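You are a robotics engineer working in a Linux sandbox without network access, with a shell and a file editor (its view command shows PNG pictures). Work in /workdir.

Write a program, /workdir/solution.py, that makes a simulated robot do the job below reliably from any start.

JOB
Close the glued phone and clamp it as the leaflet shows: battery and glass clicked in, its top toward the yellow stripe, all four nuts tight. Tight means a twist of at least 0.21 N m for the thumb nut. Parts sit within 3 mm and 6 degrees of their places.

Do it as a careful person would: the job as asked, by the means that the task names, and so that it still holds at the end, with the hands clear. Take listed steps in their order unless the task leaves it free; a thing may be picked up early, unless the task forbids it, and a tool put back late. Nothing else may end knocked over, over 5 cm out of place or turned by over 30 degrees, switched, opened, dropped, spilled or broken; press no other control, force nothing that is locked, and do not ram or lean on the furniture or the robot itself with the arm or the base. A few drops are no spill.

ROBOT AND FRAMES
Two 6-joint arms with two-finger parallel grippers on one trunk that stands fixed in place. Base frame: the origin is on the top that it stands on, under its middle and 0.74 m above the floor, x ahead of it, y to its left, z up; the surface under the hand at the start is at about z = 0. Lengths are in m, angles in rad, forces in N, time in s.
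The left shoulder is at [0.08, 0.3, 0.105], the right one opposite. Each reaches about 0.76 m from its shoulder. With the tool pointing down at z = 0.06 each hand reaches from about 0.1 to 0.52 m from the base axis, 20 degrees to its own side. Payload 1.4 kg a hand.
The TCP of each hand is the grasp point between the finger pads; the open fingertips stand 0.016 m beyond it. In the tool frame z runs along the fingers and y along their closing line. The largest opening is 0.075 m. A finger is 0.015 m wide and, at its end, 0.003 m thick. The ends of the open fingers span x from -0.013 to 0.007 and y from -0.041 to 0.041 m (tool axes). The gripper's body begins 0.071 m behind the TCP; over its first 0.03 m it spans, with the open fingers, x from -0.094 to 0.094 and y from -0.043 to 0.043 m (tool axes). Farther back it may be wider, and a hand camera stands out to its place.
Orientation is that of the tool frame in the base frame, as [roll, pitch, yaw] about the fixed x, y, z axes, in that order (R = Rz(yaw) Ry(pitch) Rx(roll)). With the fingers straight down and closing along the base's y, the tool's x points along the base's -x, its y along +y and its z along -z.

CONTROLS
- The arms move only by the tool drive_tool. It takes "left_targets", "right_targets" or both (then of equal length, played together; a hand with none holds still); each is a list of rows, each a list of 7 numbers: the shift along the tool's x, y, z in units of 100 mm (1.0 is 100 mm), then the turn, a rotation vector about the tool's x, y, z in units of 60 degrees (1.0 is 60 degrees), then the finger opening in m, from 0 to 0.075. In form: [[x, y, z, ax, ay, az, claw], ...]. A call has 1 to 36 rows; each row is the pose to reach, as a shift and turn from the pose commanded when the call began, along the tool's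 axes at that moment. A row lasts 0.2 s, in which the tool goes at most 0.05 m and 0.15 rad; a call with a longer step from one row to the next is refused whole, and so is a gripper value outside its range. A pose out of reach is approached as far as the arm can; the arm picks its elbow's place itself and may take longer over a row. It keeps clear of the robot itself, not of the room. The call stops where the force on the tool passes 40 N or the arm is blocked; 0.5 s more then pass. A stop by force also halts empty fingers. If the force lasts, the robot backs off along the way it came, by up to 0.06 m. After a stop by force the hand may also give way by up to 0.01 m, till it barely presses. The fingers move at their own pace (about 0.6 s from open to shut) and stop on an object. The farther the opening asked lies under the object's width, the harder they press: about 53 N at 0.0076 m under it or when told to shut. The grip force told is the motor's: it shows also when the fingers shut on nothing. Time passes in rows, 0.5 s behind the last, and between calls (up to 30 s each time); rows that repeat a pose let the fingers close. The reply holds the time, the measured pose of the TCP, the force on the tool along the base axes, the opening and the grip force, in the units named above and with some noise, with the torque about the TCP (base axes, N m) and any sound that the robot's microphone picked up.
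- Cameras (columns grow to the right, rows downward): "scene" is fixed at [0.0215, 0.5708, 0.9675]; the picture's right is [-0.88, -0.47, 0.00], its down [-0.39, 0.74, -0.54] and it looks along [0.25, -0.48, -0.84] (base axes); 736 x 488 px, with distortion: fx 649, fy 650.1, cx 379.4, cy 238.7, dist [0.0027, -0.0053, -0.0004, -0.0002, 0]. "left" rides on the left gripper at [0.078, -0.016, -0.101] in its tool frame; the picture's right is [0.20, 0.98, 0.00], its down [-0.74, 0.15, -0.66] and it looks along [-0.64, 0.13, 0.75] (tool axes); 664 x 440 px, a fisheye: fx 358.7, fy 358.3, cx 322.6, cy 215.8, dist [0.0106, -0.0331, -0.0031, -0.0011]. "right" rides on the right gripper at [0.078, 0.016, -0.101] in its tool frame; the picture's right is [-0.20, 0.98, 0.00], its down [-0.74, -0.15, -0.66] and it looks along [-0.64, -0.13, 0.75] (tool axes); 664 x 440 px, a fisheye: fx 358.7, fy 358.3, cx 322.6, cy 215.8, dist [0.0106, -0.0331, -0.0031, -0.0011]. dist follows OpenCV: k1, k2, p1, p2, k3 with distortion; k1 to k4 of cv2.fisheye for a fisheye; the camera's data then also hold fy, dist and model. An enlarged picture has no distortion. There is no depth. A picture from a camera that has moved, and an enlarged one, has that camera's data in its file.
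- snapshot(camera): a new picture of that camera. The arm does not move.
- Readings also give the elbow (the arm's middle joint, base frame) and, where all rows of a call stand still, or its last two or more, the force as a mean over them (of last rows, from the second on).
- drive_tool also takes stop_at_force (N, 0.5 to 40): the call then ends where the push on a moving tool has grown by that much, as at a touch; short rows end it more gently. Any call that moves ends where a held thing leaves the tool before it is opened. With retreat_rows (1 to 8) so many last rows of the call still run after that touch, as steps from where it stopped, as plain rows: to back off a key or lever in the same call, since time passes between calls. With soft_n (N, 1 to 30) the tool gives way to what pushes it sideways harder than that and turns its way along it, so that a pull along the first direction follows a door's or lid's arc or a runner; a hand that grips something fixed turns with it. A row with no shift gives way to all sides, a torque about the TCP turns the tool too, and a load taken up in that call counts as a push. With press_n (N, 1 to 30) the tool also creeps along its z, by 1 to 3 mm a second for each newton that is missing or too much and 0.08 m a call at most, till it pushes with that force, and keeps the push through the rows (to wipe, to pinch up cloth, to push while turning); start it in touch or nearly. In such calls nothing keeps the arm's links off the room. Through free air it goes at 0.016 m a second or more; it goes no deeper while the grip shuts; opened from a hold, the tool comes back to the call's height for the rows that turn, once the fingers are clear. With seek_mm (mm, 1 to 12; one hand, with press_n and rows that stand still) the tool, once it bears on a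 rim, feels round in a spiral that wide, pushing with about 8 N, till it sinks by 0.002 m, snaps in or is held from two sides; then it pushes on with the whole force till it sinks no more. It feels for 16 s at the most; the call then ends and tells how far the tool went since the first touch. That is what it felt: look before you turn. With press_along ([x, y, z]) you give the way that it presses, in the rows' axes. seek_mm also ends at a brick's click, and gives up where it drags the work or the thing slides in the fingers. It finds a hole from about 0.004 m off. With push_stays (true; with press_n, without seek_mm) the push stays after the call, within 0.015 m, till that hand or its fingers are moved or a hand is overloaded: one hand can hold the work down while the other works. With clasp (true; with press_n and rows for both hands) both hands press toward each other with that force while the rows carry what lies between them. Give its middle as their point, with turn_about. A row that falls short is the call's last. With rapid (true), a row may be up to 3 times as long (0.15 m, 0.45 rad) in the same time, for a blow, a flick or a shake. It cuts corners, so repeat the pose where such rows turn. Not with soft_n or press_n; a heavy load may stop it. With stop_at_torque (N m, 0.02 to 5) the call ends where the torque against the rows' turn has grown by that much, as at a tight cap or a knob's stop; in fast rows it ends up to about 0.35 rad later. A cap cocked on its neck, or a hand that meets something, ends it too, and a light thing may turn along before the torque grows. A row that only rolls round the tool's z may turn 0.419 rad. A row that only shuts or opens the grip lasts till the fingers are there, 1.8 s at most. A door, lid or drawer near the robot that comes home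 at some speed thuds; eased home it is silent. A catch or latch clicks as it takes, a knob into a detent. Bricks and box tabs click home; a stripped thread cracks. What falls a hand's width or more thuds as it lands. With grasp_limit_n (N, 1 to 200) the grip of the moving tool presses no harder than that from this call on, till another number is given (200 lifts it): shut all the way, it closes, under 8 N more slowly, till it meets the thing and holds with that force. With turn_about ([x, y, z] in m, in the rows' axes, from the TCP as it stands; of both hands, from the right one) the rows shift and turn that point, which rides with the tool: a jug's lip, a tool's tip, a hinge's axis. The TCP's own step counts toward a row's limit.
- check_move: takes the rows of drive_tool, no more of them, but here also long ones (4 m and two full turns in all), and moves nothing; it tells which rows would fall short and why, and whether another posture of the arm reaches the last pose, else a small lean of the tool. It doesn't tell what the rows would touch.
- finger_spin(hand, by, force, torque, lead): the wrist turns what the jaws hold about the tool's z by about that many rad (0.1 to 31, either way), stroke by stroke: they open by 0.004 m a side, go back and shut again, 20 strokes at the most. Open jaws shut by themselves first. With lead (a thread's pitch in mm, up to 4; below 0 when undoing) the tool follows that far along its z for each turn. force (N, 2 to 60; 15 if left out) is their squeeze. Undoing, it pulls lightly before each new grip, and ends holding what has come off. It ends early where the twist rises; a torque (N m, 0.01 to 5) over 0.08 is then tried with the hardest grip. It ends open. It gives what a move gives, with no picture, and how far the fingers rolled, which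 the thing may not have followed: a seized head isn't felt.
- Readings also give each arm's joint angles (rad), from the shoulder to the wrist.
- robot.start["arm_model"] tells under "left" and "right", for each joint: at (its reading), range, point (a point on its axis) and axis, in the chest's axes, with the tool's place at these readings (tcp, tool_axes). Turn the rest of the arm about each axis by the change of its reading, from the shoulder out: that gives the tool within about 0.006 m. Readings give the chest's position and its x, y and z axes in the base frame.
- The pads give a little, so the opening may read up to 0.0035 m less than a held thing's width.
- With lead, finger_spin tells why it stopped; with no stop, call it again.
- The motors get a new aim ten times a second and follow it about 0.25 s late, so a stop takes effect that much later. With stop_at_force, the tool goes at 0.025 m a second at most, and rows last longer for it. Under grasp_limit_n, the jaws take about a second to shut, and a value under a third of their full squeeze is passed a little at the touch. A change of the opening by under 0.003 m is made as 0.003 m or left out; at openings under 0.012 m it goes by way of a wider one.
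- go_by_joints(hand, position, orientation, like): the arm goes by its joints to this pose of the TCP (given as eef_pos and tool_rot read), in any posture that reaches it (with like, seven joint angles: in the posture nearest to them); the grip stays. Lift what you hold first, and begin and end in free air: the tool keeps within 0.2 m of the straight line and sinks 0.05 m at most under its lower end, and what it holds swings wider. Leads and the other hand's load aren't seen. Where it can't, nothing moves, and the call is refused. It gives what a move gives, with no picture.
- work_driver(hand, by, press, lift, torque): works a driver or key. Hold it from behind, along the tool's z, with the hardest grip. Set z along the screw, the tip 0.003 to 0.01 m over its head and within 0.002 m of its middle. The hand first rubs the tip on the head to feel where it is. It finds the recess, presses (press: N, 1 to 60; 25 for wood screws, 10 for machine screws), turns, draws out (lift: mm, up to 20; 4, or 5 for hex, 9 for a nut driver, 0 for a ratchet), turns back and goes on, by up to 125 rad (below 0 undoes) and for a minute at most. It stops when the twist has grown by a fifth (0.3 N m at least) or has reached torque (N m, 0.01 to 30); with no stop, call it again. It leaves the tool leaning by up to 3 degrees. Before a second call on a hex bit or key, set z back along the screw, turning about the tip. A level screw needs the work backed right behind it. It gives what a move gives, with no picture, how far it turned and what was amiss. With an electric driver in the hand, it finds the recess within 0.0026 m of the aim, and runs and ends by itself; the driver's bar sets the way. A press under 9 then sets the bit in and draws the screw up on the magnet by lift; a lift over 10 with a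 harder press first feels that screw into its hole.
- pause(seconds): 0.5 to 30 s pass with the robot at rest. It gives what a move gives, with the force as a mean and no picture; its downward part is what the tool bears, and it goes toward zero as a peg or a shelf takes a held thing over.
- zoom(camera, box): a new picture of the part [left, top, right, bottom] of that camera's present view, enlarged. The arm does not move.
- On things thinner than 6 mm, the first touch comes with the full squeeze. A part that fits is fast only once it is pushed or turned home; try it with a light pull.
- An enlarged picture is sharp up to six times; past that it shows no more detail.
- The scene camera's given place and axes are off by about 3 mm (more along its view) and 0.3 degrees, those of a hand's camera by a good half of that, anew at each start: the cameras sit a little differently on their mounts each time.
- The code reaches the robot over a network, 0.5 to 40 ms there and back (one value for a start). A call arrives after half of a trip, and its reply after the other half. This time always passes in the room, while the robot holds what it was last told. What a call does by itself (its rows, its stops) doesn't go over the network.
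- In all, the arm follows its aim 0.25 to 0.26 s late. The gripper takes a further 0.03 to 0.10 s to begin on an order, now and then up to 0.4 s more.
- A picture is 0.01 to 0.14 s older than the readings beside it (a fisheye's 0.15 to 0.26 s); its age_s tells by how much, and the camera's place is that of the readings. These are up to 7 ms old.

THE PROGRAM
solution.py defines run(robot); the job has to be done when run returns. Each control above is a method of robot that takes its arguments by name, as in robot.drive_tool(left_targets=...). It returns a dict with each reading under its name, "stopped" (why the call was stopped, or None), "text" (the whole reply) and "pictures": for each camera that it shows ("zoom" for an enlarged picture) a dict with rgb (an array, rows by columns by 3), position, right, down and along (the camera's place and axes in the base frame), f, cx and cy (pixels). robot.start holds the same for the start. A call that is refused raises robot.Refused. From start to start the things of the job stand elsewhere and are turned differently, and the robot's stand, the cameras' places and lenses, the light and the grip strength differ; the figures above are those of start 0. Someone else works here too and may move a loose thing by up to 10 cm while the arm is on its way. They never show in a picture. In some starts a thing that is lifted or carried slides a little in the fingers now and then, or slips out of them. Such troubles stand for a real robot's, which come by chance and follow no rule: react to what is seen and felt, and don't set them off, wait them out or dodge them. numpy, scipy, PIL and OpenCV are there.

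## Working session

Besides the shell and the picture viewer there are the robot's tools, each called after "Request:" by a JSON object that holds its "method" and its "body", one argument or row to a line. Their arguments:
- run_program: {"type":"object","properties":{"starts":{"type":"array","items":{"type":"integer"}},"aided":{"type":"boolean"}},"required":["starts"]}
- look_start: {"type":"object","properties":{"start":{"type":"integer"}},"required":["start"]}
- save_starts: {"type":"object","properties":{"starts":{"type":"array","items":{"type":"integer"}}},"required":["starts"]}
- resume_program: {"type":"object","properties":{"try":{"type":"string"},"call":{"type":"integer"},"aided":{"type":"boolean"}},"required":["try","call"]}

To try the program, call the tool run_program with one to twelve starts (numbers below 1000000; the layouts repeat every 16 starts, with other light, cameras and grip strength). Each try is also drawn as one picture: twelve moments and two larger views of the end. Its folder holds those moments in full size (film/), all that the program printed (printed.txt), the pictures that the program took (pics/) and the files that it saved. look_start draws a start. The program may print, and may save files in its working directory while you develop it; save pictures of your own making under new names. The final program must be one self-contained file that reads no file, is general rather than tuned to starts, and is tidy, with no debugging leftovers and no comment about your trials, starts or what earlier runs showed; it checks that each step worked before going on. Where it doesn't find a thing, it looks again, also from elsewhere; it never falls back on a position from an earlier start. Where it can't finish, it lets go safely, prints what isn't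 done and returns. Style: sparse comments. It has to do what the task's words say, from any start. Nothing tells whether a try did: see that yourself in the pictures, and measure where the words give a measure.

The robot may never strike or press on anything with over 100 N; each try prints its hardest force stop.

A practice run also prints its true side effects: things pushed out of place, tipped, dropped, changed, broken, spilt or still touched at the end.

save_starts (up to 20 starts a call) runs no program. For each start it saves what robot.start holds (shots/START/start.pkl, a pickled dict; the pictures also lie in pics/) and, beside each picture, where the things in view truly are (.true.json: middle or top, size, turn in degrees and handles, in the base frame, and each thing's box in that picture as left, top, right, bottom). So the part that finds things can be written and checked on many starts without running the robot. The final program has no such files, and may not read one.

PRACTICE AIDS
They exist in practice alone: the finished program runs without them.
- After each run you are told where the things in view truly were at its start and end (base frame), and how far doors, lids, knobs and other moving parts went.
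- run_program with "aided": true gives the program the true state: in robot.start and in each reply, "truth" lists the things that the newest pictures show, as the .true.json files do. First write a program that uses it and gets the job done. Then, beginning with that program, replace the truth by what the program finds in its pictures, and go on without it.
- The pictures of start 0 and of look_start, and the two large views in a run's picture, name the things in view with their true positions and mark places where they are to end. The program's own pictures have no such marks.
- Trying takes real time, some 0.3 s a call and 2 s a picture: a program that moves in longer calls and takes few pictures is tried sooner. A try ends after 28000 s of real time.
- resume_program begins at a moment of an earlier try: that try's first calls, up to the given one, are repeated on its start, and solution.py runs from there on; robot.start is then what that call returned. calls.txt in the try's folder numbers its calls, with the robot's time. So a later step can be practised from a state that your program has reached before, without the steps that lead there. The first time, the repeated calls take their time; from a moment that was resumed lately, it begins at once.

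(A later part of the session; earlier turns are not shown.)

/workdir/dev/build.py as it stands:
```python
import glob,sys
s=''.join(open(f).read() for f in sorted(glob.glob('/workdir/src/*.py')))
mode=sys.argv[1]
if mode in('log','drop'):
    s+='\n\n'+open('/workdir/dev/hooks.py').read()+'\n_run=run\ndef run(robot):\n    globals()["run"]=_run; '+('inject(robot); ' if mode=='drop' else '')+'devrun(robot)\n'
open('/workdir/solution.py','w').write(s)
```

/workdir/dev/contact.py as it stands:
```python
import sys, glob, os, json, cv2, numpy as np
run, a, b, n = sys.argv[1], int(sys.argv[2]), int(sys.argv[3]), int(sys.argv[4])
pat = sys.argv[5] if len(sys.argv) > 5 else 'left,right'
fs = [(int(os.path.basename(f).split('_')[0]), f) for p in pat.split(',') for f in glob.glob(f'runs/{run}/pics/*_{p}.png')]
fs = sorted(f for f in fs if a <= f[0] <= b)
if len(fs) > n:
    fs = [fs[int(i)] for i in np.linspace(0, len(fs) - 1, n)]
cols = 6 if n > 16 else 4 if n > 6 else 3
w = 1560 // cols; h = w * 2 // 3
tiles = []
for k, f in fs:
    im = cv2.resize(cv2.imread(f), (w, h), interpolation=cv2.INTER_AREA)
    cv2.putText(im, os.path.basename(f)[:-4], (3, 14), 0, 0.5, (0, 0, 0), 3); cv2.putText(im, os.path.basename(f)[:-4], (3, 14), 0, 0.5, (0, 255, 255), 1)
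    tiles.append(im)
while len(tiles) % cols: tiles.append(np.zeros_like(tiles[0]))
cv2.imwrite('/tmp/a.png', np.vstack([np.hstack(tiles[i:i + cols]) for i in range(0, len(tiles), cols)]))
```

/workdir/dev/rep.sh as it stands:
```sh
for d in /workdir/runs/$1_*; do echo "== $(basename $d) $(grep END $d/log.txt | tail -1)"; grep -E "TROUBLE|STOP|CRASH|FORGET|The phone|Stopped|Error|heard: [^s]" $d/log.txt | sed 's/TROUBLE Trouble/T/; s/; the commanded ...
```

```bash
cd /workdir && cat src/g_bench.py; cat dev/hooks.py
```

```text
# ---------------------------------------------------------------- the bench: seeing and moving

ON_TABLE = np.array([6, 6, 0.6, 0.3, 0.3, 6])
ANYHOW = np.array([6, 6, 4, 6, 6, 6])
AS_SEEN = np.array([0.3, 0.3, 0.2, 0.2, 0.2, 0.3])
SEATED = np.array([1.0, 1.0, 0.3, 0.2, 0.2, 1.0])
ASKEW = np.array([3, 3, 3, 4, 4, 4])
IN_GRIP = np.array([1, 0.3, 1, 0.8, 1.5, 0.8])
STOWED = DEG * np.array([-30, 75, 60, 0, 0])
OWN_BODY = [(ring(0, 0, 55), 50), (rect(-38, 38, -38, 38), 100), (ring(-10, 0, 32), 300)]
OWN_BODY += [solid for y in (-300, 300) for solid in [(ring(60, y, 36), 130), (rect(24, 96, y - 100, y + 100), 20)]]


class Slot:
    """A place in the clamp, the heights at which its part engages and is let go, and the aim's tolerance (mm)."""

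    def __init__(self, kind, x, y, z, yaw, entry, release, tolerance):
        self.kind, self.pose = kind, flat(x * MM, y * MM, z * MM, yaw * DEG)
        self.entry, self.drop, self.tolerance = (entry - z) * MM, (release - z) * MM, tolerance
        self.part = self.seat = None
        self.done, self.tries = False, 0


class Bench:
    def __init__(self, robot):
        self.wire, self.belief = Wire(robot), Belief()
        self.first = {name: Picture(data) for name, data in robot.start["pictures"].items()}
        self.scene = SceneCamera(self.belief, self.first["scene"])
        self.arms = [Arm(self.wire, self.belief, name, self.first[name]) for name in ("left", "right")]
        self.parts, self.fixtures, self.slots, self.base, self.lost = [], [], [], None, {}

    def forget(self, part):
        self.parts = [p for p in self.parts if p is not part]
        self.lost[part.kind.upright] = part.pose[:3, 3]

    def lying(self):
        return [p for p in self.parts if p.slot is None and all(arm.held is not p for arm in self.arms)]

    def placed(self):
        return [(p, p.pose) for p in self.lying()] + [(s.part, self.base.pose @ s.seat) for s in self.slots if s.part]

    def terrain(self, without=(), mover=None, more=()):
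        solids = [apply(T, hull) for part, T in self.placed() if part not in without for hull in part.kind.shape.hulls]
        solids += [MM * np.c_[outline, np.full(len(outline), z)] for outline, z in OWN_BODY]
        solids += [apply(arm.pose, hand_cloud(arm.opening)) + 0.2 * UP
                   for arm in self.arms if mover not in (None, arm) and not arm.stowed]
        return Terrain(solids + self.fixtures + list(more))

    # ------------------------------------------------------------ seeing

    def staged(self, eye, part, T, spread, slip, extra):
        """The bodies that a picture of this part shows or is hidden by."""
        main = Body(part.kind.shape, T, spread=spread)
        bodies = {part: main}
        if part.kind is BASE:
            for slot in self.slots:
                if slot.part:
                    bodies[slot.part] = Body(slot.kind.shape, slot.seat, main, loose(*extra.get(slot.part, AS_SEEN)))
        for other, pose in self.placed():
            rise = max((pose - part.pose)[2, 3], 0)
            near = norm((pose - part.pose)[:2, 3]) < other.kind.radius + part.kind.radius + 0.03 + rise
            if near and other not in bodies and (not other.slot or rise > 10 * MM):
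                bodies[other] = Body(other.kind.shape, T @ inv(part.pose) @ pose, seen=False, margin=2 * MM)
        if eye is not self.scene:
            bodies["palm"], bodies["finger"], bodies["thumb"] = eye.hand()
            if eye.held:
                bodies["grip"] = Body(None, shift(0, 0, TIP), bodies["palm"], loose(*(slip * IN_GRIP)))
                bodies[eye.held] = Body(eye.held.kind.shape, shift(0, 0, -TIP) @ eye.grip, bodies["grip"], margin=0.8 * MM)
        return bodies

    def match(self, eye, pictures, part, slip=1.0, extra=None, tries=4):
        """Fits a part, what is in the hand and the extra seated parts, from several first guesses."""
        extra = extra or {}
        T, spread, gain = self.belief.expect(eye, part)
        sizes = np.linalg.norm(spread, axis=1)
        off = max((sizes[:3].max() + sizes[3:].max() * part.kind.radius) / MM, slip if eye.held else 0,
                  *(sigma[0] for sigma in extra.values()))
        reach = [r for r in (16, 8, 4) if r < 4 * off] + [2, 1.2]
        rng, best = np.random.default_rng(0), (-np.inf, None)
        for attempt in range(tries):
            bodies = self.staged(eye, part, T, spread, slip, extra)
            free = [bodies[key] for key in (part, "grip", *extra) if key in bodies]
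            for body in free if attempt else ():
                body.z = rng.normal(size=len(body.z)) * 0.8
            fit(pictures, list(bodies.values()), reach)
            wanted = [bodies[key].support for key in (part, eye.held, *extra) if key]
            best = max(best, (sum(wanted) - 0.003 * sum(norm(b.z) ** 2 for b in free), bodies), key=lambda b: b[0])
            if min(wanted) > 0.9:
                break
        return best[1], gain

    def trust(self, eye, part, bodies, gain):
        """Updates all beliefs from a fit; the second round takes up what the linear step has left."""
        main = bodies[part]
        z, noise = main.z, (UNITS * eye.noise) ** 2 * np.linalg.solve(main.spread.T, main.z)
        for _ in range(2):
            dx = gain @ z
            for thing in [self.scene, *self.arms, *self.parts]:
                thing.absorb(dx[thing.index])
            z = np.linalg.solve(main.spread, unstep(inv(part.pose) @ eye.camera() @ main.pose) - noise)
        self.belief.P -= gain @ (np.eye(6) - main.cov) @ gain.T
        if eye.held and bodies[eye.held].support > 0.5:
            eye.grip = eye.mount @ bodies[eye.held].pose

    def zoom(self, eye, points, margin=20):
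        """A picture of just the part of the view that holds these points."""
        frame = self.first[eye.name]
        uv = frame.project(apply(inv(eye.camera()), points))
        low, high = np.maximum(uv.min(0) - margin, 0), np.minimum(uv.max(0) + margin, frame.size)
        shape = frame.size / frame.size[1] if eye is self.scene else np.ones(2)
        size = max(((high - low) / shape).max(), 82 if eye is self.scene else 130) * shape
        if size[1] > 400:
            return self.wire.picture(eye.name)
        corner = np.clip((low + high - size) / 2, 0, frame.size - size)
        return self.wire.picture(eye.name, np.r_[corner, corner + size])

    def look(self, eye, part, focus=None, **options):
        """Sees a part about where it is expected and updates all beliefs. Returns the fitted bodies or None."""
        self.belief.loosen(part.index, np.array([1, 1, 0, 0, 0, 1 / part.kind.radius]) * (0.1 if part is self.base else 0.35) * MM)
        for again in (False, True):
            if part is self.base and eye is not self.scene:
                pictures = [self.wire.picture(eye.name)] + ([] if focus is None else [self.zoom(eye, focus)])
            else:
                pictures = [self.zoom(eye, apply(part.pose, part.kind.shape.points), 50 if again else 30)]
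            bodies, gain = self.match(eye, pictures, part, **options)
            main = bodies[part]
            whole = [body for body in bodies.values() if main in body.chain]
            support = max(main.support, sum(b.matched for b in whole) / max(sum(b.count for b in whole), 1))
            if support > part.kind.proof and main.matched > 14 and (again or norm(main.z) < 4.5):
                self.trust(eye, part, bodies, gain)
                return bodies
            if not again:
                self.wire.pause()
                self.belief.loosen(part.index, UNITS * [3, 3, 1, 0.5, 0.5, 3 * MM / part.kind.radius / DEG])
                options["tries"] = 12
        return None

    def find_fingers(self, arm, pictures):
        """Corrects the camera's place on the hand from pictures of the open fingers."""
        mount = Body(None, np.eye(4), spread=loose(1.5, 1.5, 2.2, 0.12, 0.12, 0.12))
        palm, *fingers = arm.hand(seen=True)
        palm.parent, palm.shape = mount, None
        fit(pictures, [mount, palm, *fingers], (6, 3, 1.5, 1))
        arm.mount = inv(palm.pose)
        return min(f.support for f in fingers)

    # ------------------------------------------------------------ moving

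    def travel(self, arm, goal, jaws=None, then=None):
        """Clears the other arm away and goes to the goal, provided that the robot would go on to then."""
        other = self.arms[arm is self.arms[0]]
        if other.busy:
            self.park(other)
        if not other.stowed and norm((goal - other.pose)[:2, 3]) < 0.33:
            other.follow(eased(other, [other.link, np.r_[other.link[0], STOWED]], 0.042), rest=1)
            other.stowed = True
        self.carry(arm, goal, jaws, then)
        self.wire.pause()

    def carry(self, arm, goal, jaws=None, then=None):
        opening = max(arm.opening, jaws or 0)
        cloud, onward = hand_cloud(opening), [] if then is None else [arm.reach(then)]
        if arm.held:
            cloud = np.vstack([cloud, apply(arm.grip, arm.held.kind.shape.edges[::2, 0])])
        for corners in routes(arm, goal, self.terrain(mover=arm), cloud):
            way = eased(arm, corners, 0.028 if arm.held else 0.042)
            if arm.allows(way + onward, arm.opening if jaws is None else jaws):
                widths = None if jaws is None else [arm.jaws if k < len(way) // 2 else jaws for k in range(len(way) + 1)]
                arm.busy, arm.stowed = True, False
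                return arm.follow(way, widths, rest=1)
        arm.bar(arm.reach(goal if then is None else then))
        raise Trouble("no clear way")

    def park(self, arm):
        az = 0.0 if arm.name == "left" else -35 * DEG
        self.carry(arm, tool_down(ROOT[arm.name] * [1, 1, 0] + [0.18 * np.cos(az), 0.18 * np.sin(az), 0.15], az))
        arm.busy = False

    def park_both(self):
        for arm in sorted(self.arms, key=lambda arm: not arm.busy):
            if arm.busy or arm.stowed:
                self.park(arm)
import pickle,time,os,sys,traceback
np.set_printoptions(precision=2,suppress=True,linewidth=200)
NAMES={'clamp base':BASE,'end cradle':CRADLE,'glued phone':PHONE,'front glass':GLASS,'slim battery pack':BATTERY,'pressure pad':PAD,'clamp bar':BAR,'stop sleeve':SLEEVE,'thumb nut':NUT}
def truepose(t): return flat(*t['centre'][:2],t['foot_top_z'][0],(t['yaw']+15*(t['name']=='thumb nut'))*DEG)
def draw(pic,bodies,k=1,crop=False):
    e=Edges(pic,bodies); im=cv2.resize(pic.rgb,None,fx=k,fy=k,interpolation=cv2.INTER_CUBIC)
    if len(e.X)==0: return im
    o,s=e.search(3*e.pixel); hit=((abs(o)<1.32*e.pixel)&(s>0.15)).any(1)
    for (u,v),h in zip(e.uv,hit): cv2.circle(im,(int(((u+.5)*k-.5)*16),int(((v+.5)*k-.5)*16)),14,(0,255,255) if h else (255,0,0),-1,cv2.LINE_AA,4)
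    if crop:
        lo=np.maximum(e.uv.min(0)-15,0)*k; hi=(e.uv.max(0)+15)*k; im=im[int(lo[1]):int(hi[1]),int(lo[0]):int(hi[0])]
    return im
def tile(ims,name,cols=3,w=600,h=450):
    out=np.zeros((h*((len(ims)+cols-1)//cols),w*cols,3),'u1')
    for i,m in enumerate(ims):
        k=min(w/m.shape[1],h/m.shape[0]); m=cv2.resize(m,(int(m.shape[1]*k),int(m.shape[0]*k)),interpolation=cv2.INTER_AREA if k<1 else cv2.INTER_CUBIC)
        out[i//cols*h:i//cols*h+m.shape[0],i%cols*w:i%cols*w+m.shape[1]]=m
    cv2.imwrite(name,out[...,::-1])
class DEV: calls=0; truth=[]; lastfit=None; t0=time.time(); log=None; keys=set(); job=None; save=True
def log(*a):
    if DEV.log is None: DEV.log=open('log.txt','w',buffering=1)
    DEV.log.write(f'[{DEV.calls}] '+' '.join(str(x) for x in a)+'\n')
def install():
    global fit,print
    print=log
    _call=Wire.call
    def call(self,control,**k):
        DEV.calls+=1; r=_call(self,control,**k)
        if r.get('truth'): DEV.truth=r['truth']
        new=[x for x in r if x not in DEV.keys and 'times;' not in x and x!='taken' and 'allow a turn' not in x]
        if DEV.keys and new: log('NEWKEYS',{x:r[x] for x in new if x not in('pictures','truth')})
        DEV.keys|=set(r)
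        if r.get('stopped'): log('STOP',r['stopped'])
        for line in r['text'].splitlines():
            if 'times;' not in line and not line.startswith(('stops so far','t:','force','mean','left_','right_','chest','taken','left joints','right joints','every row')): log('TEXT',line)
        return r
    Wire.call=call
    _fit=fit
    def fit(pictures,bodies,reach):
        _fit(pictures,bodies,reach); DEV.lastfit=bodies; DEV.nfit=getattr(DEV,'nfit',0)+1
    _match=Bench.match
    def match(self,eye,pictures,part,**k):
        t=time.process_time(); n0=getattr(DEV,'nfit',0); r,gain=_match(self,eye,pictures,part,**k); B=list(r.values()); m=r[part]; held=eye.held
        log(' obs',sys._getframe(1).f_code.co_name,eye.name,part.kind.name,'OK' if m.support>.6 else 'FAIL',f'sup {m.support:.2f} sh {m.shown:.2f} n {m.matched:.0f} z {norm(m.z):.1f}',np.round(m.delta/UNITS,1),
            *([f'held {r[held].support:.2f}',np.round(r['grip'].delta/UNITS,1)] if held else []),*[f'x {r[p].support:.2f}' for p in k.get('extra') or ()],f'fits {DEV.nfit-n0} {time.process_time()-t:.1f}s')
        os.makedirs('dbg',exist_ok=True); ims=[draw(p,B) for p in pictures]; H=max(i.shape[0] for i in ims)
        if sys._getframe(1).f_code.co_name!='attempt' or m.support>.5: cv2.imwrite(f'dbg/{DEV.calls:04d}_{part.kind.name}.jpg',np.hstack([np.pad(i,((0,H-i.shape[0]),(0,0),(0,0))) for i in ims])[...,::-1],[1,85])
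        with open('obs.pkl','ab') as f: pickle.dump(dict(call=DEV.calls,eye=eye.name,kind=part.kind.name,id=int(part.index[0]),link=getattr(eye,'link',None),q=inverse(eye.name,eye.reading) if eye.name!='scene' else None,mount=eye.mount,T=m.pose,cov=m.spread@m.cov@m.spread.T,sup=m.support,part=part.pose,held=held and held.kind.name,
            bodies=[(k2 if isinstance(k2,str) else k2.kind.name,b.pose,b.seen,b.support) for k2,b in r.items()],npics=len(pictures),truth=tr(part.kind)),f)
        return r,gain
    Bench.match=match
    _settle=Arm.settle
    def settle(self,goal,tolerance,point=(0,0,TIP),**k):
        a=self.miss(goal,point)/UNITS; r=_settle(self,goal,tolerance,point,**k); log(' settle',r,np.round(a,1),'->',np.round(self.miss(goal,point)/UNITS,1)); return r
    Arm.settle=settle
    def short(a):
        if isinstance(a,Move): return f'<{a.part.kind.name} {a.arm.name} tilt {a.grip.tilt/DEG:.0f} w {a.grip.width*1000:.0f} cost {a.cost:.1f} at {(a.part.pose[:3,3]*1000).round()} -> '+(f'slot {DEV.job.slots.index(a.slot)}>' if a.slot else f'table {(a.way_out[:2,3]*1000).round()}>')
        if isinstance(a,Slot): return f'slot{DEV.job.slots.index(a)}:{a.kind.name}'
        if isinstance(a,Part): return f'{a.kind.name}@{(a.pose[:3,3]*1000).round()}/{yaw_of(a.pose)/DEG:.0f}/{tilt_of(a.pose)/DEG:.0f}'
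        if isinstance(a,Grip): return f'tilt{a.tilt/DEG:.0f}'
        if hasattr(a,'name'): return a.name
        if isinstance(a,Picture): return ''
        if isinstance(a,np.ndarray): return str((a[:3,3]*1000).round()) if a.shape==(4,4) else str(a.round(2)) if a.size<8 else '..'
        if isinstance(a,(list,tuple)): return ','.join(map(short,a)) if len(a)<4 else '..'
        if isinstance(a,float): return f'{a:.4g}'
        return '' if callable(a) else str(a)[:40]
    def wrapm(c,n,pre=True,post=False):
        f=getattr(c,n)
        def g(self,*a,**k):
            if pre: log(n.upper(),*map(short,a))
            r=f(self,*a,**k)
            if post and (r is not None or post==2): log(' =',n,short(r),*([] if pre else ['|',*map(short,a[:3])]))
            return r
        setattr(c,n,g)
    for n in 'take set_down insert click_in press engage tighten unload recover retire forget calibrate vacate'.split(): wrapm(Job,n)
    for n in 'confirm offset find_fingers stroke'.split(): wrapm(Job,n,False,True)
    wrapm(Job,'see_seat',False,2); wrapm(Job,'travel')
    _init=Trouble.__init__
    def tinit(self,*a): _init(self,*a); log('TROUBLE',type(self).__name__,*a,'in',sys._getframe(1).f_code.co_name,sys._getframe(2).f_code.co_name)
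    Trouble.__init__=tinit
    _send=Arm.send
    def send(self,*a,**k):
        r=_send(self,*a,**k); f=[sys._getframe(i).f_code.co_name for i in range(1,5)]
        if f[0]=='press' or 'twist' in f: log('  push' if f[0]=='press' else '  twist',self.force.round(1),self.torque.round(2),f'open {self.opening*1000:.1f} j6 {self.link[5]/DEG:.0f} z {self.pose[2,3]*1000:.1f}',self.wire.sounds)
        return r
    Arm.send=send
    _adv=Job.advance
    def advance(self,kind):
        if DEV.save: save_state(self,kind.name)
        _adv(self,kind)
    Job.advance=advance
    _jinit=Job.__init__
    def jinit(self,robot): DEV.job=self; _jinit(self,robot)
    Job.__init__=jinit
def devrun(robot,resume=None):
    install()
    try:
        if resume:
            job=DEV.job=load_state(robot,*resume); real=Job; globals()['Job']=lambda r: (globals().__setitem__('Job',real),job)[1]
        run(robot)
    except Exception:
        log('CRASH',traceback.format_exc()); raise
    finally:
        log('END t',DEV.job.wire.readings['t'],'real',round(time.time()-DEV.t0),'cpu',round(time.process_time()))
def tr(name):
    return [(t['centre'],t['yaw'],t['tilt'],t['foot_top_z']) for t in DEV.truth if NAMES.get(t['name']) is name]
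class _P(pickle.Pickler):
    def persistent_id(self,o):
        if isinstance(o,type) and globals().get(o.__name__) is o: return o.__name__
        if isinstance(o,Kind): return f'@top {TOPPLED.index(o)}' if o in TOPPLED else o.name.upper()
        if o is DEV.robot: return '@robot'
        if isinstance(o,Grip):
            for k in KINDS[1:]:
                if o in kind_grips(k): return f'@grip {k.name.upper()} {kind_grips(k).index(o)}'
    def reducer_override(self,o):
        if isinstance(o,Move): return Move,tuple(o)
        if isinstance(o,Counter): return Counter,(),None,None,iter(o.items())
        if not isinstance(o,type) and globals().get(type(o).__name__) is type(o):
            d=dict(o.__dict__)
            if 'blurs' in d: d['blurs']={}; d['rgb']=None
            return object.__new__,(type(o),),d
        return NotImplemented
class _U(pickle.Unpickler):
    def persistent_load(self,n):
        if n.startswith('@top'): return TOPPLED[int(n.split()[1])]
        if n.startswith('@grip'): return kind_grips(globals()[n.split()[1]])[int(n.split()[2])]
        return DEV.robot if n=='@robot' else globals()[n]
def _new(c): return object.__new__(c)
def save_state(job,tag=''):
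    DEV.robot=job.wire.robot; r=job.wire.readings
    job.wire.readings={k:v for k,v in r.items() if k not in('pictures','truth')}
    with open(f'state_{DEV.calls}.pkl','wb') as f: _P(f).dump(job)
    job.wire.readings=r; log('STATE',tag)
def load_state(robot,run,call):
    DEV.robot=robot; DEV.calls=call
    job=_U(open(f'/workdir/runs/{run}/state_{call}.pkl','rb')).load()
    job.__dict__.setdefault('dropped',set(job.lost))
    for p in job.parts+[job.probe]*bool(job.probe): p.__dict__.setdefault('snags',[])
    if 't' in robot.start: job.wire.readings=robot.start
    return job
def loadpic(f):
    import json
    d=json.load(open(f+'.json')); d['rgb']=cv2.imread(f+'.png')[...,::-1].copy(); return Picture(d)
def multifit(p,shape,T,spread,n=30):
    rng=np.random.default_rng(0); best=None
    for k in range(n):
        b=Body(shape,inv(p.pose)@T,spread=spread); b.z=rng.normal(size=len(b.z))
        fit([p],[b],(16,8,4,2,1.2))
        if best is None or b.matched>best.matched: best=b
    return best
def ortho(p,T,z,x0,x1,y0,y1,k=10,grid=True):
    xs=np.arange(x0,x1,1/k)+.5/k; ys=np.arange(y1,y0,-1/k)-.5/k; X,Y=np.meshgrid(xs,ys)
    uv=p.project(apply(T,np.stack([X,Y,np.full_like(X,z)],-1)*MM)).astype('f4')
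    im=cv2.remap(p.rgb,uv,None,cv2.INTER_CUBIC)
    if grid:
        for x in range(int(np.ceil(x0)),int(x1)):
            u=int((x-x0)*k); cv2.line(im,(u,0),(u,12 if x%5==0 else 5),(255,255,0))
            if x%5==0: cv2.putText(im,str(x),(u-8,24),0,.35,(255,255,0))
        for y in range(int(np.ceil(y0)),int(y1)):
            v=int((y1-y)*k); cv2.line(im,(0,v),(12 if y%5==0 else 5,v),(255,255,0))
            if y%5==0: cv2.putText(im,str(y),(14,v+4),0,.35,(255,255,0))
    return im

def inject(robot,chance=0.55,tighten=True):
    rng=np.random.default_rng(int(robot.start['pictures']['scene']['rgb'].sum())%100000); DEV.fuse=None; DEV.dropped=Counter()
    _take=Job.take
    def take(self,move):
        DEV.fuse=int(rng.integers(3,17)) if rng.random()<(0.7 if move.part.kind in (SLEEVE,NUT,GLASS,BATTERY,BAR) else 0.3) and DEV.dropped[move.part.kind]<sum(s.kind is move.part.kind.upright for s in self.slots) else None
        _take(self,move)
    Job.take=take
    _order=Arm.order
    def order(self,control,rows,**k):
        if control=='drive_tool' and self.held and DEV.fuse is not None:
            if DEV.fuse<len(rows):
                n=DEV.fuse; DEV.fuse=None; DEV.dropped[self.held.kind]+=1
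                rows=[(q,w if i<n-1 else min(self.opening+0.006,0.075)) for i,(q,w) in enumerate(rows[:n+2])]
                _order(self,control,rows); self.command=forward(self.name,rows[-1][0])
                _order(self,control,[(rows[-1][0],0)]*3); r=self.wire.readings
                r=self.wire.call("go_by_joints", hand=self.name, position=r[self.name + "_eef_pos"],orientation=r[self.name + "_tool_rot"], like=r[self.name + "_joint angles"])
                log('DROP',self.held.kind.name,((self.model(rows[min(n,len(rows)-1)][0],self.x)@self.grip)[:3,3]*1000).round())
                return dict(r,stopped='injected drop')
            DEV.fuse-=len(rows)
        return _order(self,control,rows,**k)
    Arm.order=order
    if not tighten: Job.tighten=lambda self,slot: None
    def complete(self):
        for k,slot in enumerate(self.slots):
            try: self.persist(lambda: self.advance(slot.kind), lambda: sum(s.done for s in self.slots) > k)
            except Stuck:
                log('GIVEUP',slot.kind.name)
                if slot.kind in (CRADLE,PHONE,NUT): raise
                for s in self.slots:
                    if s.kind is slot.kind: s.done=True
    Job.complete=complete
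```

```bash
cd /workdir && python3 dev/build.py log && python3 -m py_compile solution.py && tail -5 solution.py
```

```text
    Job.complete=complete

_run=run
def run(robot):
    globals()["run"]=_run; devrun(robot)
```

Request:
{"method": "run_program", "body": {
  "starts": [302,306],
  "aided": true
}}

```text
start 302: the program ran to its end; ended at 1711 s after 1420 calls; force stops 0; side effects: none; picture: runs/034_start302/film.png
truly, at the start (base frame, m): clamp base middle [0.372, 0.115, 0.03], turned 85.0 degrees; end cradle middle [0.236, 0.134, 0.011], turned -64.0 degrees; end cradle middle [0.3, -0.052, 0.011], turned -94.0 degrees; stop sleeve middle [0.479, 0.569, 0.014], turned -5.0 degrees; stop sleeve middle [0.398, 0.535, 0.014], turned 109.0 degrees; stop sleeve middle [0.191, -0.116, 0.014], turned -32.0 degrees; stop sleeve middle [0.245, 0.059, 0.014], turned 156.0 degrees; clamp bar middle [0.239, 0.299, 0.005], turned 0.0 degrees; clamp bar middle [0.485, -0.276, 0.005], turned -116.0 degrees; glued phone middle [0.37, 0.366, 0.016], turned -77.0 degrees; pressure pad middle [0.32, -0.196, 0.016], turned 162.0 degrees; thumb nut middle [0.497, 0.089, 0.008], turned -94.0 degrees; thumb nut middle [0.185, 0.451, 0.008], turned -62.0 degrees; thumb nut middle [0.122, -0.026, 0.008], turned -52.0 degrees; thumb nut middle [0.22, -0.318, 0.008], turned -36.0 degrees; slim battery pack middle [0.406, -0.105, 0.014], turned -90.0 degrees
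truly, at the end (base frame, m): clamp base middle [0.372, 0.115, 0.03], turned 85.0 degrees; end cradle middle [0.375, 0.166, 0.027], turned 86.0 degrees; end cradle middle [0.367, 0.064, 0.027], turned -94.0 degrees; stop sleeve middle [0.314, 0.079, 0.03], turned 48.0 degrees; stop sleeve middle [0.43, 0.153, 0.03], turned -160.0 degrees; stop sleeve middle [0.321, 0.161, 0.03], turned 47.0 degrees; stop sleeve middle [0.422, 0.069, 0.03], turned -92.0 degrees; clamp bar middle [0.369, 0.074, 0.049], turned -95.0 degrees; clamp bar middle [0.376, 0.157, 0.049], turned -95.0 degrees; glued phone middle [0.371, 0.116, 0.028], turned 85.0 degrees; pressure pad middle [0.372, 0.114, 0.046], turned -95.0 degrees; thumb nut middle [0.43, 0.152, 0.061], turned -121.0 degrees; thumb nut middle [0.32, 0.161, 0.061], turned -27.0 degrees; thumb nut middle [0.423, 0.069, 0.061], turned 145.0 degrees; thumb nut middle [0.314, 0.078, 0.061], turned -40.0 degrees; front glass middle [0.371, 0.116, 0.032], turned 86.0 degrees

start 306: the program ran to its end; ended at 1845 s after 1488 calls; force stops 0; side effects: none; picture: runs/034_start306/film.png
truly, at the start (base frame, m): clamp base middle [0.438, -0.102, 0.03], turned 163.0 degrees; end cradle middle [0.234, 0.033, 0.011], turned -168.0 degrees; end cradle middle [0.154, -0.151, 0.011], turned -80.0 degrees; stop sleeve middle [0.374, 0.026, 0.014], turned 99.0 degrees; stop sleeve middle [0.61, 0.271, 0.014], turned -105.0 degrees; stop sleeve middle [0.127, -0.396, 0.014], turned -4.0 degrees; stop sleeve middle [0.162, -0.056, 0.014], turned 27.0 degrees; clamp bar middle [0.48, 0.381, 0.005], turned 37.0 degrees; clamp bar middle [0.32, -0.416, 0.005], turned -90.0 degrees; glued phone middle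 [0.39, 0.155, 0.016], turned -89.0 degrees; pressure pad middle [0.435, -0.486, 0.013], turned 34.0 degrees; thumb nut middle [0.279, -0.192, 0.008], turned -52.0 degrees; thumb nut middle [0.264, 0.212, 0.008], turned 122.0 degrees; thumb nut middle [0.174, -0.309, 0.008], turned -55.0 degrees; thumb nut middle [0.172, -0.507, 0.008], turned 18.0 degrees; slim battery pack middle [0.378, -0.303, 0.014], turned -89.0 degrees
truly, at the end (base frame, m): clamp base middle [0.438, -0.102, 0.03], turned 163.0 degrees; end cradle middle [0.39, -0.087, 0.027], turned 163.0 degrees; end cradle middle [0.487, -0.117, 0.027], turned -17.0 degrees; stop sleeve middle [0.463, -0.167, 0.03], turned 108.0 degrees; stop sleeve middle [0.413, -0.037, 0.03], turned 162.0 degrees; stop sleeve middle [0.494, -0.062, 0.03], turned -94.0 degrees; stop sleeve middle [0.382, -0.143, 0.03], turned -51.0 degrees; clamp bar middle [0.478, -0.115, 0.049], turned 163.0 degrees; clamp bar middle [0.397, -0.089, 0.049], turned -17.0 degrees; glued phone middle [0.439, -0.102, 0.028], turned 163.0 degrees; pressure pad middle [0.439, -0.102, 0.047], turned -17.0 degrees; thumb nut middle [0.462, -0.167, 0.061], turned -61.0 degrees; thumb nut middle [0.414, -0.037, 0.061], turned 46.0 degrees; thumb nut middle [0.494, -0.062, 0.061], turned -159.0 degrees; thumb nut middle [0.382, -0.142, 0.061], turned 113.0 degrees; front glass middle [0.439, -0.102, 0.032], turned 163.0 degrees
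```

```bash
cd /workdir && bash dev/rep.sh 034 2>&1 | cut -c1-200 | head -60; tail -3 solution.py
```

```text
== 034_start302 [1420] END t 1711.3 real 3547 cpu 131
[486] FORGET sleeve@[230.  53.  -0.]/0/0
[486] FORGET sleeve@[230.  53.  -0.]/0/0
[486] T the sleeve isn't where it was in sight take
[1081] STOP 6 (left hand): the held thing left the tool
[1081] T stopped in row 6 (left hand): the held thing left the tool in follow carry
[1082] FORGET nut@[199. -56.  61.]/20/1
[1123] FORGET toppled nut@[ 160. -137.    0.]/119/0
[1159] FORGET toppled nut@[  79. -139.    0.]/-150/0
[1164] T no clear way in carry travel
[1165] T no clear way in carry travel
== 034_start306 [1488] END t 1845.4 real 3915 cpu 118
[549] STOP 5 (right hand): the held thing left the tool
[549] T stopped in row 5 (right hand): the held thing left the tool in follow carry
[550] FORGET bar@[ 366. -376.   75.]/-77/1
[572] STOP 6 (right hand): the held thing left the tool
[572] T stopped in row 6 (right hand): the held thing left the tool in follow carry
[573] FORGET bar@[ 377. -369.   75.]/-59/0
[1486] The phone is closed and clamped.
_run=run
def run(robot):
    globals()["run"]=_run; devrun(robot)
```

```bash
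cd /workdir && cp dev/final_v3.py solution.py && cmp solution.py runs/033_start302/solution.py && echo same && python3 dev/contact.py 033_start302 548 645 24 zoom && awk '$1>=540 && $1<=640 {printf "%s ", substr($4,1,2)}' runs/033_start302/calls.txt
```

```text
same
dr dr dr sn zo dr dr dr dr dr sn zo dr dr dr dr dr sn zo dr dr dr dr dr sn zo dr dr sn zo dr dr sn zo dr sn zo dr sn zo dr dr sn zo dr dr dr sn zo dr pa dr ch dr pa sn dr dr dr dr dr dr dr dr zo ch dr pa sn zo dr zo dr dr dr dr dr dr zo dr dr dr dr dr dr dr dr dr dr ch dr pa sn zo dr sn zo dr dr sn zo 
```

View /tmp/a.png

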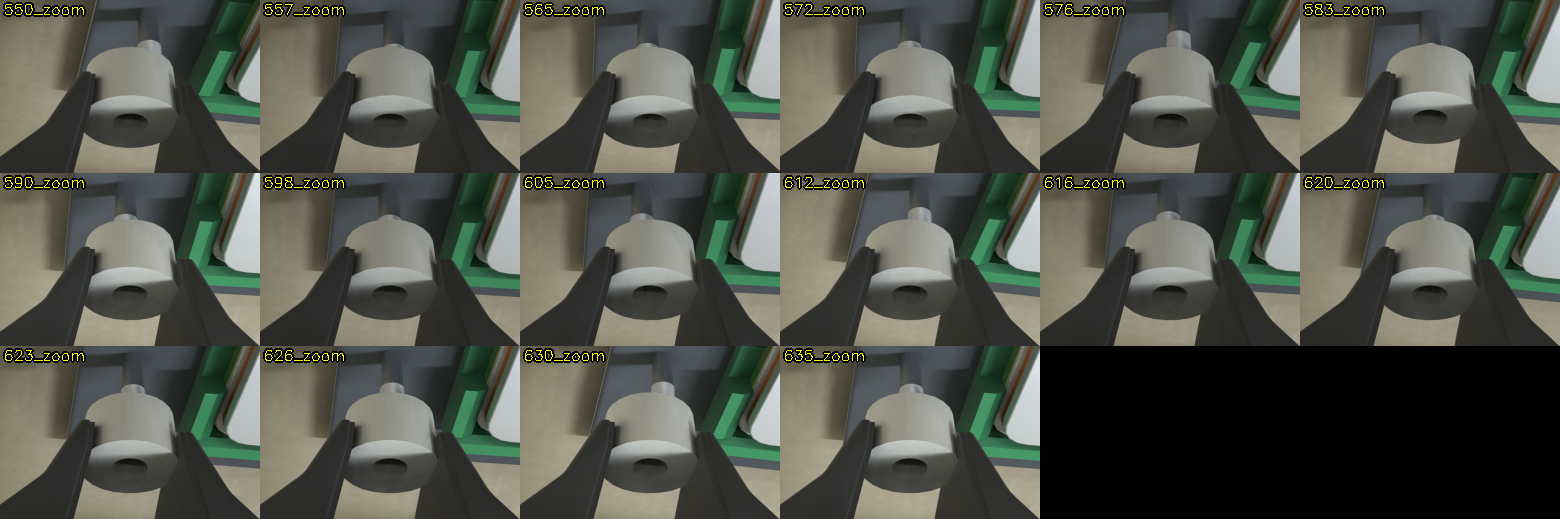

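```bash
cd /workdir && grep -n -A28 "INSERT left slot[6-9]" runs/034_start302/log.txt | cut -c1-190 | head -70
```

```text
705:[418] INSERT left slot7:sleeve [0. 0. 0.]
706-[418] TRAVEL left [308. 155. 108.]
707-[423]  obs look left base OK sup 0.95 sh 0.36 n 179 z 2.2 [-2.4  0.7 -0.4  0.1  0.2 -0.1] held 0.92 [ 0.1  0.4 -0.2  0.   0.1 -0. ] fits 1 0.1s
708-[426]  obs look left base OK sup 0.95 sh 0.32 n 160 z 1.7 [-0.3 -0.8 -0.2 -0.1  0.1  0. ] held 0.93 [-0.  0.  0.  0.  0. -0.] fits 1 0.1s
709-[430]  settle 4 [ 1.2 -0.4 -0.  -0.  -0.1  0. ] -> [-0.1 -0.5  0.4 -0.1  0.2 -1.2]
710-[432]  obs look left base OK sup 0.97 sh 0.32 n 163 z 1.8 [0.2 0.6 0.1 0.  0.  0.1] held 0.94 [-0.  0. -0. -0. -0. -0.] fits 1 0.1s
711-[432]  settle 0 [-0.6 -0.3  0.5 -0.1  0.2 -1.1] -> [-0.6 -0.3  0.5 -0.1  0.2 -1.1]
712-[436]  obs look left base OK sup 0.87 sh 0.32 n 163 z 1.2 [-0.3  0.4  0.2 -0.   0.1  0. ] held 0.93 [ 0.1 -0.  -0.1  0.  -0.1  0. ] fits 3 0.2s
713-[436]  = offset [ 0.36 -0.18  5.23  0.09 -0.09 -0.21] | left slot7:sleeve [0. 0. 0.]
714-[439] STATE sleeve
715-[441]  obs look left base OK sup 0.94 sh 0.34 n 204 z 1.0 [-0.  -0.5 -0.1 -0.1 -0.1 -0. ] x 0.96 fits 1 0.1s
716-[441]  = see_seat [-0.17 -0.07 -0.02  0.01 -0.05 -0.  ] | left slot7:sleeve [1.  1.  0.3 0.2 0.2 1. ]
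717-[441] STATE sleeve
718-[441] TAKE <sleeve left tilt 0 w 20 cost 0.0 at [390. 527.  -0.] -> slot 8>
719-[441] TRAVEL left [390. 527.  66.] 0.075 [390. 527.  31.]
720-[445]  obs review left sleeve OK sup 0.94 sh 1.00 n 85 z 1.4 [-0.6  1.8  0.   0.2 -0.   0.2] fits 1 0.0s
721-[445]  obs review left sleeve OK sup 0.96 sh 1.00 n 95 z 0.9 [-0.   0.2 -0.6 -0.   0.1  0.1] fits 1 0.0s
722-[445]  obs attempt left sleeve FAIL sup 0.14 sh 1.00 n 14 z 1.0 [ 1.8  0.3 -0.2  0.3  4.9 -0.1] fits 3 0.0s
723-[445]  obs attempt left sleeve FAIL sup 0.16 sh 0.73 n 12 z 1.9 [-5.8  4.7  0.7  1.  -3.2 -0. ] fits 3 0.0s
724-[445]  obs attempt left sleeve FAIL sup 0.13 sh 1.00 n 12 z 2.1 [-2.8  7.6  2.   1.4 -1.7 -0. ] fits 3 0.0s
725-[446]  obs look left sleeve OK sup 0.99 sh 1.00 n 89 z 1.7 [0.2 0.4 0.4 0.1 0.  0. ] fits 1 0.0s
726-[448]  obs look left sleeve OK sup 0.99 sh 1.00 n 90 z 1.3 [-0.3  0.8  0.5  0.1 -0.   0.1] fits 1 0.0s
727-[450]  settle 2 [-1.8 -0.   0.2  0.1  0.2  0.2] -> [ 0.7 -0.8  0.8 -0.1 -0.2 -0.3]
728-[452]  obs look left sleeve OK sup 0.99 sh 1.00 n 92 z 0.9 [-0.8 -0.   0.   0.1  0.1 -0.2] fits 1 0.0s
729-[454]  settle 2 [-1.9 -1.5 -0.9  0.   0.3 -0.2] -> [ 0.7  0.4  0.7  0.5 -0.2  0.1]
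730:[456] INSERT left slot8:sleeve [0. 0. 0.]
731-[456] TRAVEL left [417. 144. 105.]
732-[461]  obs look left base OK sup 0.95 sh 0.38 n 156 z 1.1 [-0.7 -0.1  0.1 -0.1  0.1  0.1] held 0.92 [ 0.7  0.4 -0.3  0.2 -0.3 -0. ] fits 1 0.1s
733-[464]  obs look left base OK sup 0.95 sh 0.36 n 147 z 1.7 [-0.1  0.2 -0.7  0.   0.   0. ] held 0.94 [ 0.   0.  -0.1 -0.   0.  -0. ] fits 1 0.1s
734-[465]  settle 1 [ 1.   0.3  1.3 -0.  -0.1  0.4] -> [-0.1 -0.4  0.4 -0.2  0.1 -0.6]
735-[467]  obs look left base OK sup 0.96 sh 0.37 n 154 z 3.3 [-0.9  0.3  0.9 -0.   0.2 -0.1] held 0.94 [-0.  -0.   0.1 -0.  -0.   0. ] fits 1 0.1s
736-[468]  settle 1 [-0.4 -1.1  1.2 -0.4  0.1 -0.7] -> [-0.   0.1  0.8 -0.1  0.  -0.7]
737-[470]  obs look left base OK sup 0.94 sh 0.36 n 147 z 2.9 [ 0.5 -0.5 -0.4 -0.1 -0.1 -0. ] held 0.94 [ 0.   0.  -0.1  0.   0.  -0. ] fits 1 0.1s
738-[470]  settle 0 [ 0.3  0.5  0.5  0.  -0.  -0.7] -> [ 0.3  0.5  0.5  0.  -0.  -0.7]
739-[474]  obs look left base OK sup 0.95 sh 0.36 n 167 z 2.3 [-1.1  0.5 -1.1  0.1  0.   0. ] held 0.96 [ 0.1 -0.  -0.1  0.1 -0.1  0. ] fits 1 0.1s
740-[474]  = offset [ 0.96 -0.37  6.68 -0.26 -0.14 -0.03] | left slot8:sleeve [0. 0. 0.]
741-[477] STATE sleeve
742-[479]  obs look left base OK sup 0.97 sh 0.38 n 175 z 1.4 [-0.5 -1.   1.  -0.2  0.2 -0. ] x 0.98 fits 1 0.1s
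743-[479]  = see_seat [ 0.71 -0.36  0.04 -0.01 -0.04 -0.  ] | left slot8:sleeve [1.  1.  0.3 0.2 0.2 1. ]
744-[479] STATE sleeve
745-[479] TAKE <sleeve left tilt 0 w 20 cost 0.0 at [230.  53.  -0.] -> slot 9>
746-[479] TRAVEL left [230.  53.  66.] 0.075 [230.  53.  31.]
747-[483]  obs review left base OK sup 0.78 sh 0.30 n 102 z 1.5 [-0.5  0.3 -0.9  0.1 -0.1 -0.3] fits 4 0.2s
748-[483]  obs review left bar OK sup 0.96 sh 0.93 n 185 z 2.0 [-1.1  0.  -0.1 -0.1  0.1  0.2] fits 1 0.0s
749-[483]  obs review left sleeve OK sup 0.86 sh 1.00 n 88 z 0.7 [-0.1  0.1 -0.5 -0.   0.   0. ] fits 4 0.0s
750-[483]  obs review left sleeve FAIL sup 0.09 sh 1.00 n 8 z 0.5 [-0.1 -0.2  0.  -0.  -0.   0. ] fits 4 0.0s
751-[484]  obs look left sleeve FAIL sup 0.00 sh 1.00 n 0 z 0.2 [ 0.1 -0.   0.  -0.  -0.   0. ] fits 4 0.0s
752-[486]  obs look left sleeve FAIL sup 0.03 sh 1.00 n 3 z 0.4 [ 0.3 -1.2  0.   0.  -0.   0. ] fits 12 0.2s
753-[486] FORGET sleeve@[230.  53.  -0.]/0/0
754-[486]  obs attempt left sleeve FAIL sup 0.27 sh 0.99 n 28 z 0.7 [-1.6  0.1 -1.   1.9 -0.1  0. ] fits 3 0.0s
755-[486] FORGET sleeve@[230.  53.  -0.]/0/0
756-[486] TROUBLE Trouble the sleeve isn't where it was in sight take
757-[486] RECOVER
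758-[490] STATE sleeve
--
774:[504] INSERT left slot9:sleeve [0. 0. 0.]
775-[504] TRAVEL left [299.  70. 105.]
776-[510]  obs look left base OK sup 0.90 sh 0.38 n 197 z 0.8 [-0.6  0.1 -0.1  0.  -0.  -0.2] held 0.89 [-0.9  0.4 -0.   0.   0.2 -0. ] fits 8 0.9s
777-[513]  obs look left base OK sup 0.93 sh 0.36 n 196 z 3.2 [ 1.  -0.8 -0.  -0.1 -0.1 -0. ] held 0.90 [-0.   0.   0.1 -0.  -0.  -0. ] fits 2 0.2s
778-[515]  settle 2 [ 1.6  0.5  1.2  0.2 -0.1  0.2] -> [ 0.3 -0.2  0.5 -0.2  0.3  0.9]
779-[517]  obs look left base OK sup 0.92 sh 0.36 n 192 z 1.2 [ 0.1 -0.4  0.6 -0.1  0.  -0. ] held 0.89 [-0.  0.  0. -0. -0. -0.] fits 3 0.2s
780-[517]  settle 0 [ 0.6 -0.1  1.1 -0.1  0.2  0.9] -> [ 0.6 -0.1  1.1 -0.1  0.2  0.9]
781-[521]  obs look left base OK sup 0.94 sh 0.35 n 186 z 1.0 [ 0.2  0.1 -0.3  0.  -0.1 -0.1] held 0.88 [ 0.1 -0.  -0.   0.  -0.1  0. ] fits 3 0.3s
782-[521]  = offset [-0.03 -0.51  6.09  0.21 -0.25  0.21] | left slot9:sleeve [0. 0. 0.]
783-[524] STATE sleeve
784-[526]  obs look left base OK sup 0.93 sh 0.39 n 229 z 0.9 [-0.6 -0.7  0.4 -0.1  0.1  0.1] x 0.92 fits 1 0.1s
785-[526]  = see_seat [-0.19 -0.63  0.01 -0.01 -0.05 -0.  ] | left slot9:sleeve [1.  1.  0.3 0.2 0.2 1. ]
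786-[526] STATE sleeve
787-[526] TRAVEL left [258. 102. 170.] 0.075
788-[530]  obs review left bar OK sup 0.98 sh 1.00 n 246 z 1.4 [ 1.7 -1.  -1.4 -0.  -0.2  0.1] fits 1 0.0s
```

```bash
cd /workdir && cat dev/load.py | head -20; sed -n 1,140p src/c_parts.py | grep -n -A16 "def sleeve_shape\|^SLEEVE\|^class Kind\|^class Grip" | head -90; grep -n "SLEEVE = \|BAR = " -A3 src/c_parts.py
```

```text
import glob as _g
for _f in sorted(_g.glob('/workdir/src/*.py')): exec(compile(open(_f).read(),_f,'exec'))
exec(compile(open('/workdir/dev/hooks.py').read(),'hooks','exec'))
113:def sleeve_shape():
114-    s = Shape(1.0)
115-    s.block(ring(0, 0, 10), 0, 28)
116-    s.rod(0, 0, 10, 1, 27, ANY)
117-    for z, up in ((28, 1), (0, -1)):
118-        s.rim(ring(0, 0, 10.03, 40), z, ANY, ANY, up)
119-        s.hole(0, 0, 3.6, z, up=up)
120-    return s
121-
122-
123-def bar_shape():
124-    s = Shape(1.5)
125-    s.prism(rect(-10, 10, -67, 67), 0, 10, BLUE)
126-    for y in (-55, 55):
127-        s.hole(0, y, 3.8, 10, -BLUE / 2 - BRIGHT)
128-    return s
129-
222:SLEEVE = Kind("sleeve", sleeve_shape(), (-BRIGHT, 0, 28, 5, 5, 2, 0.08), (0.03, -0.08), 0.72, 24, [(0, 0, 15, 0, 20, 0)], 1.6)
223:BAR = Kind("bar", bar_shape(), (BLUE, 0, 8, 18, 128, 6, 0.25), (-0.33, 0.47), 0.8, 2,
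224-           [(0, y, 2.5, 90, 20, abs(y) / 20) for y in (0, -20, 20)], slide=34)
225-NUT = Kind("nut", nut_shape(), (YELLOW, 0, 13, 22, 22, 8, 0.2), (0.22, -0.9), 0.7, 12, [(0, 0, 4, 0, 27.3, 0)])
226-KINDS = [BASE, PHONE, GLASS, CRADLE, BAR, PAD, BATTERY, NUT, SLEEVE]
```

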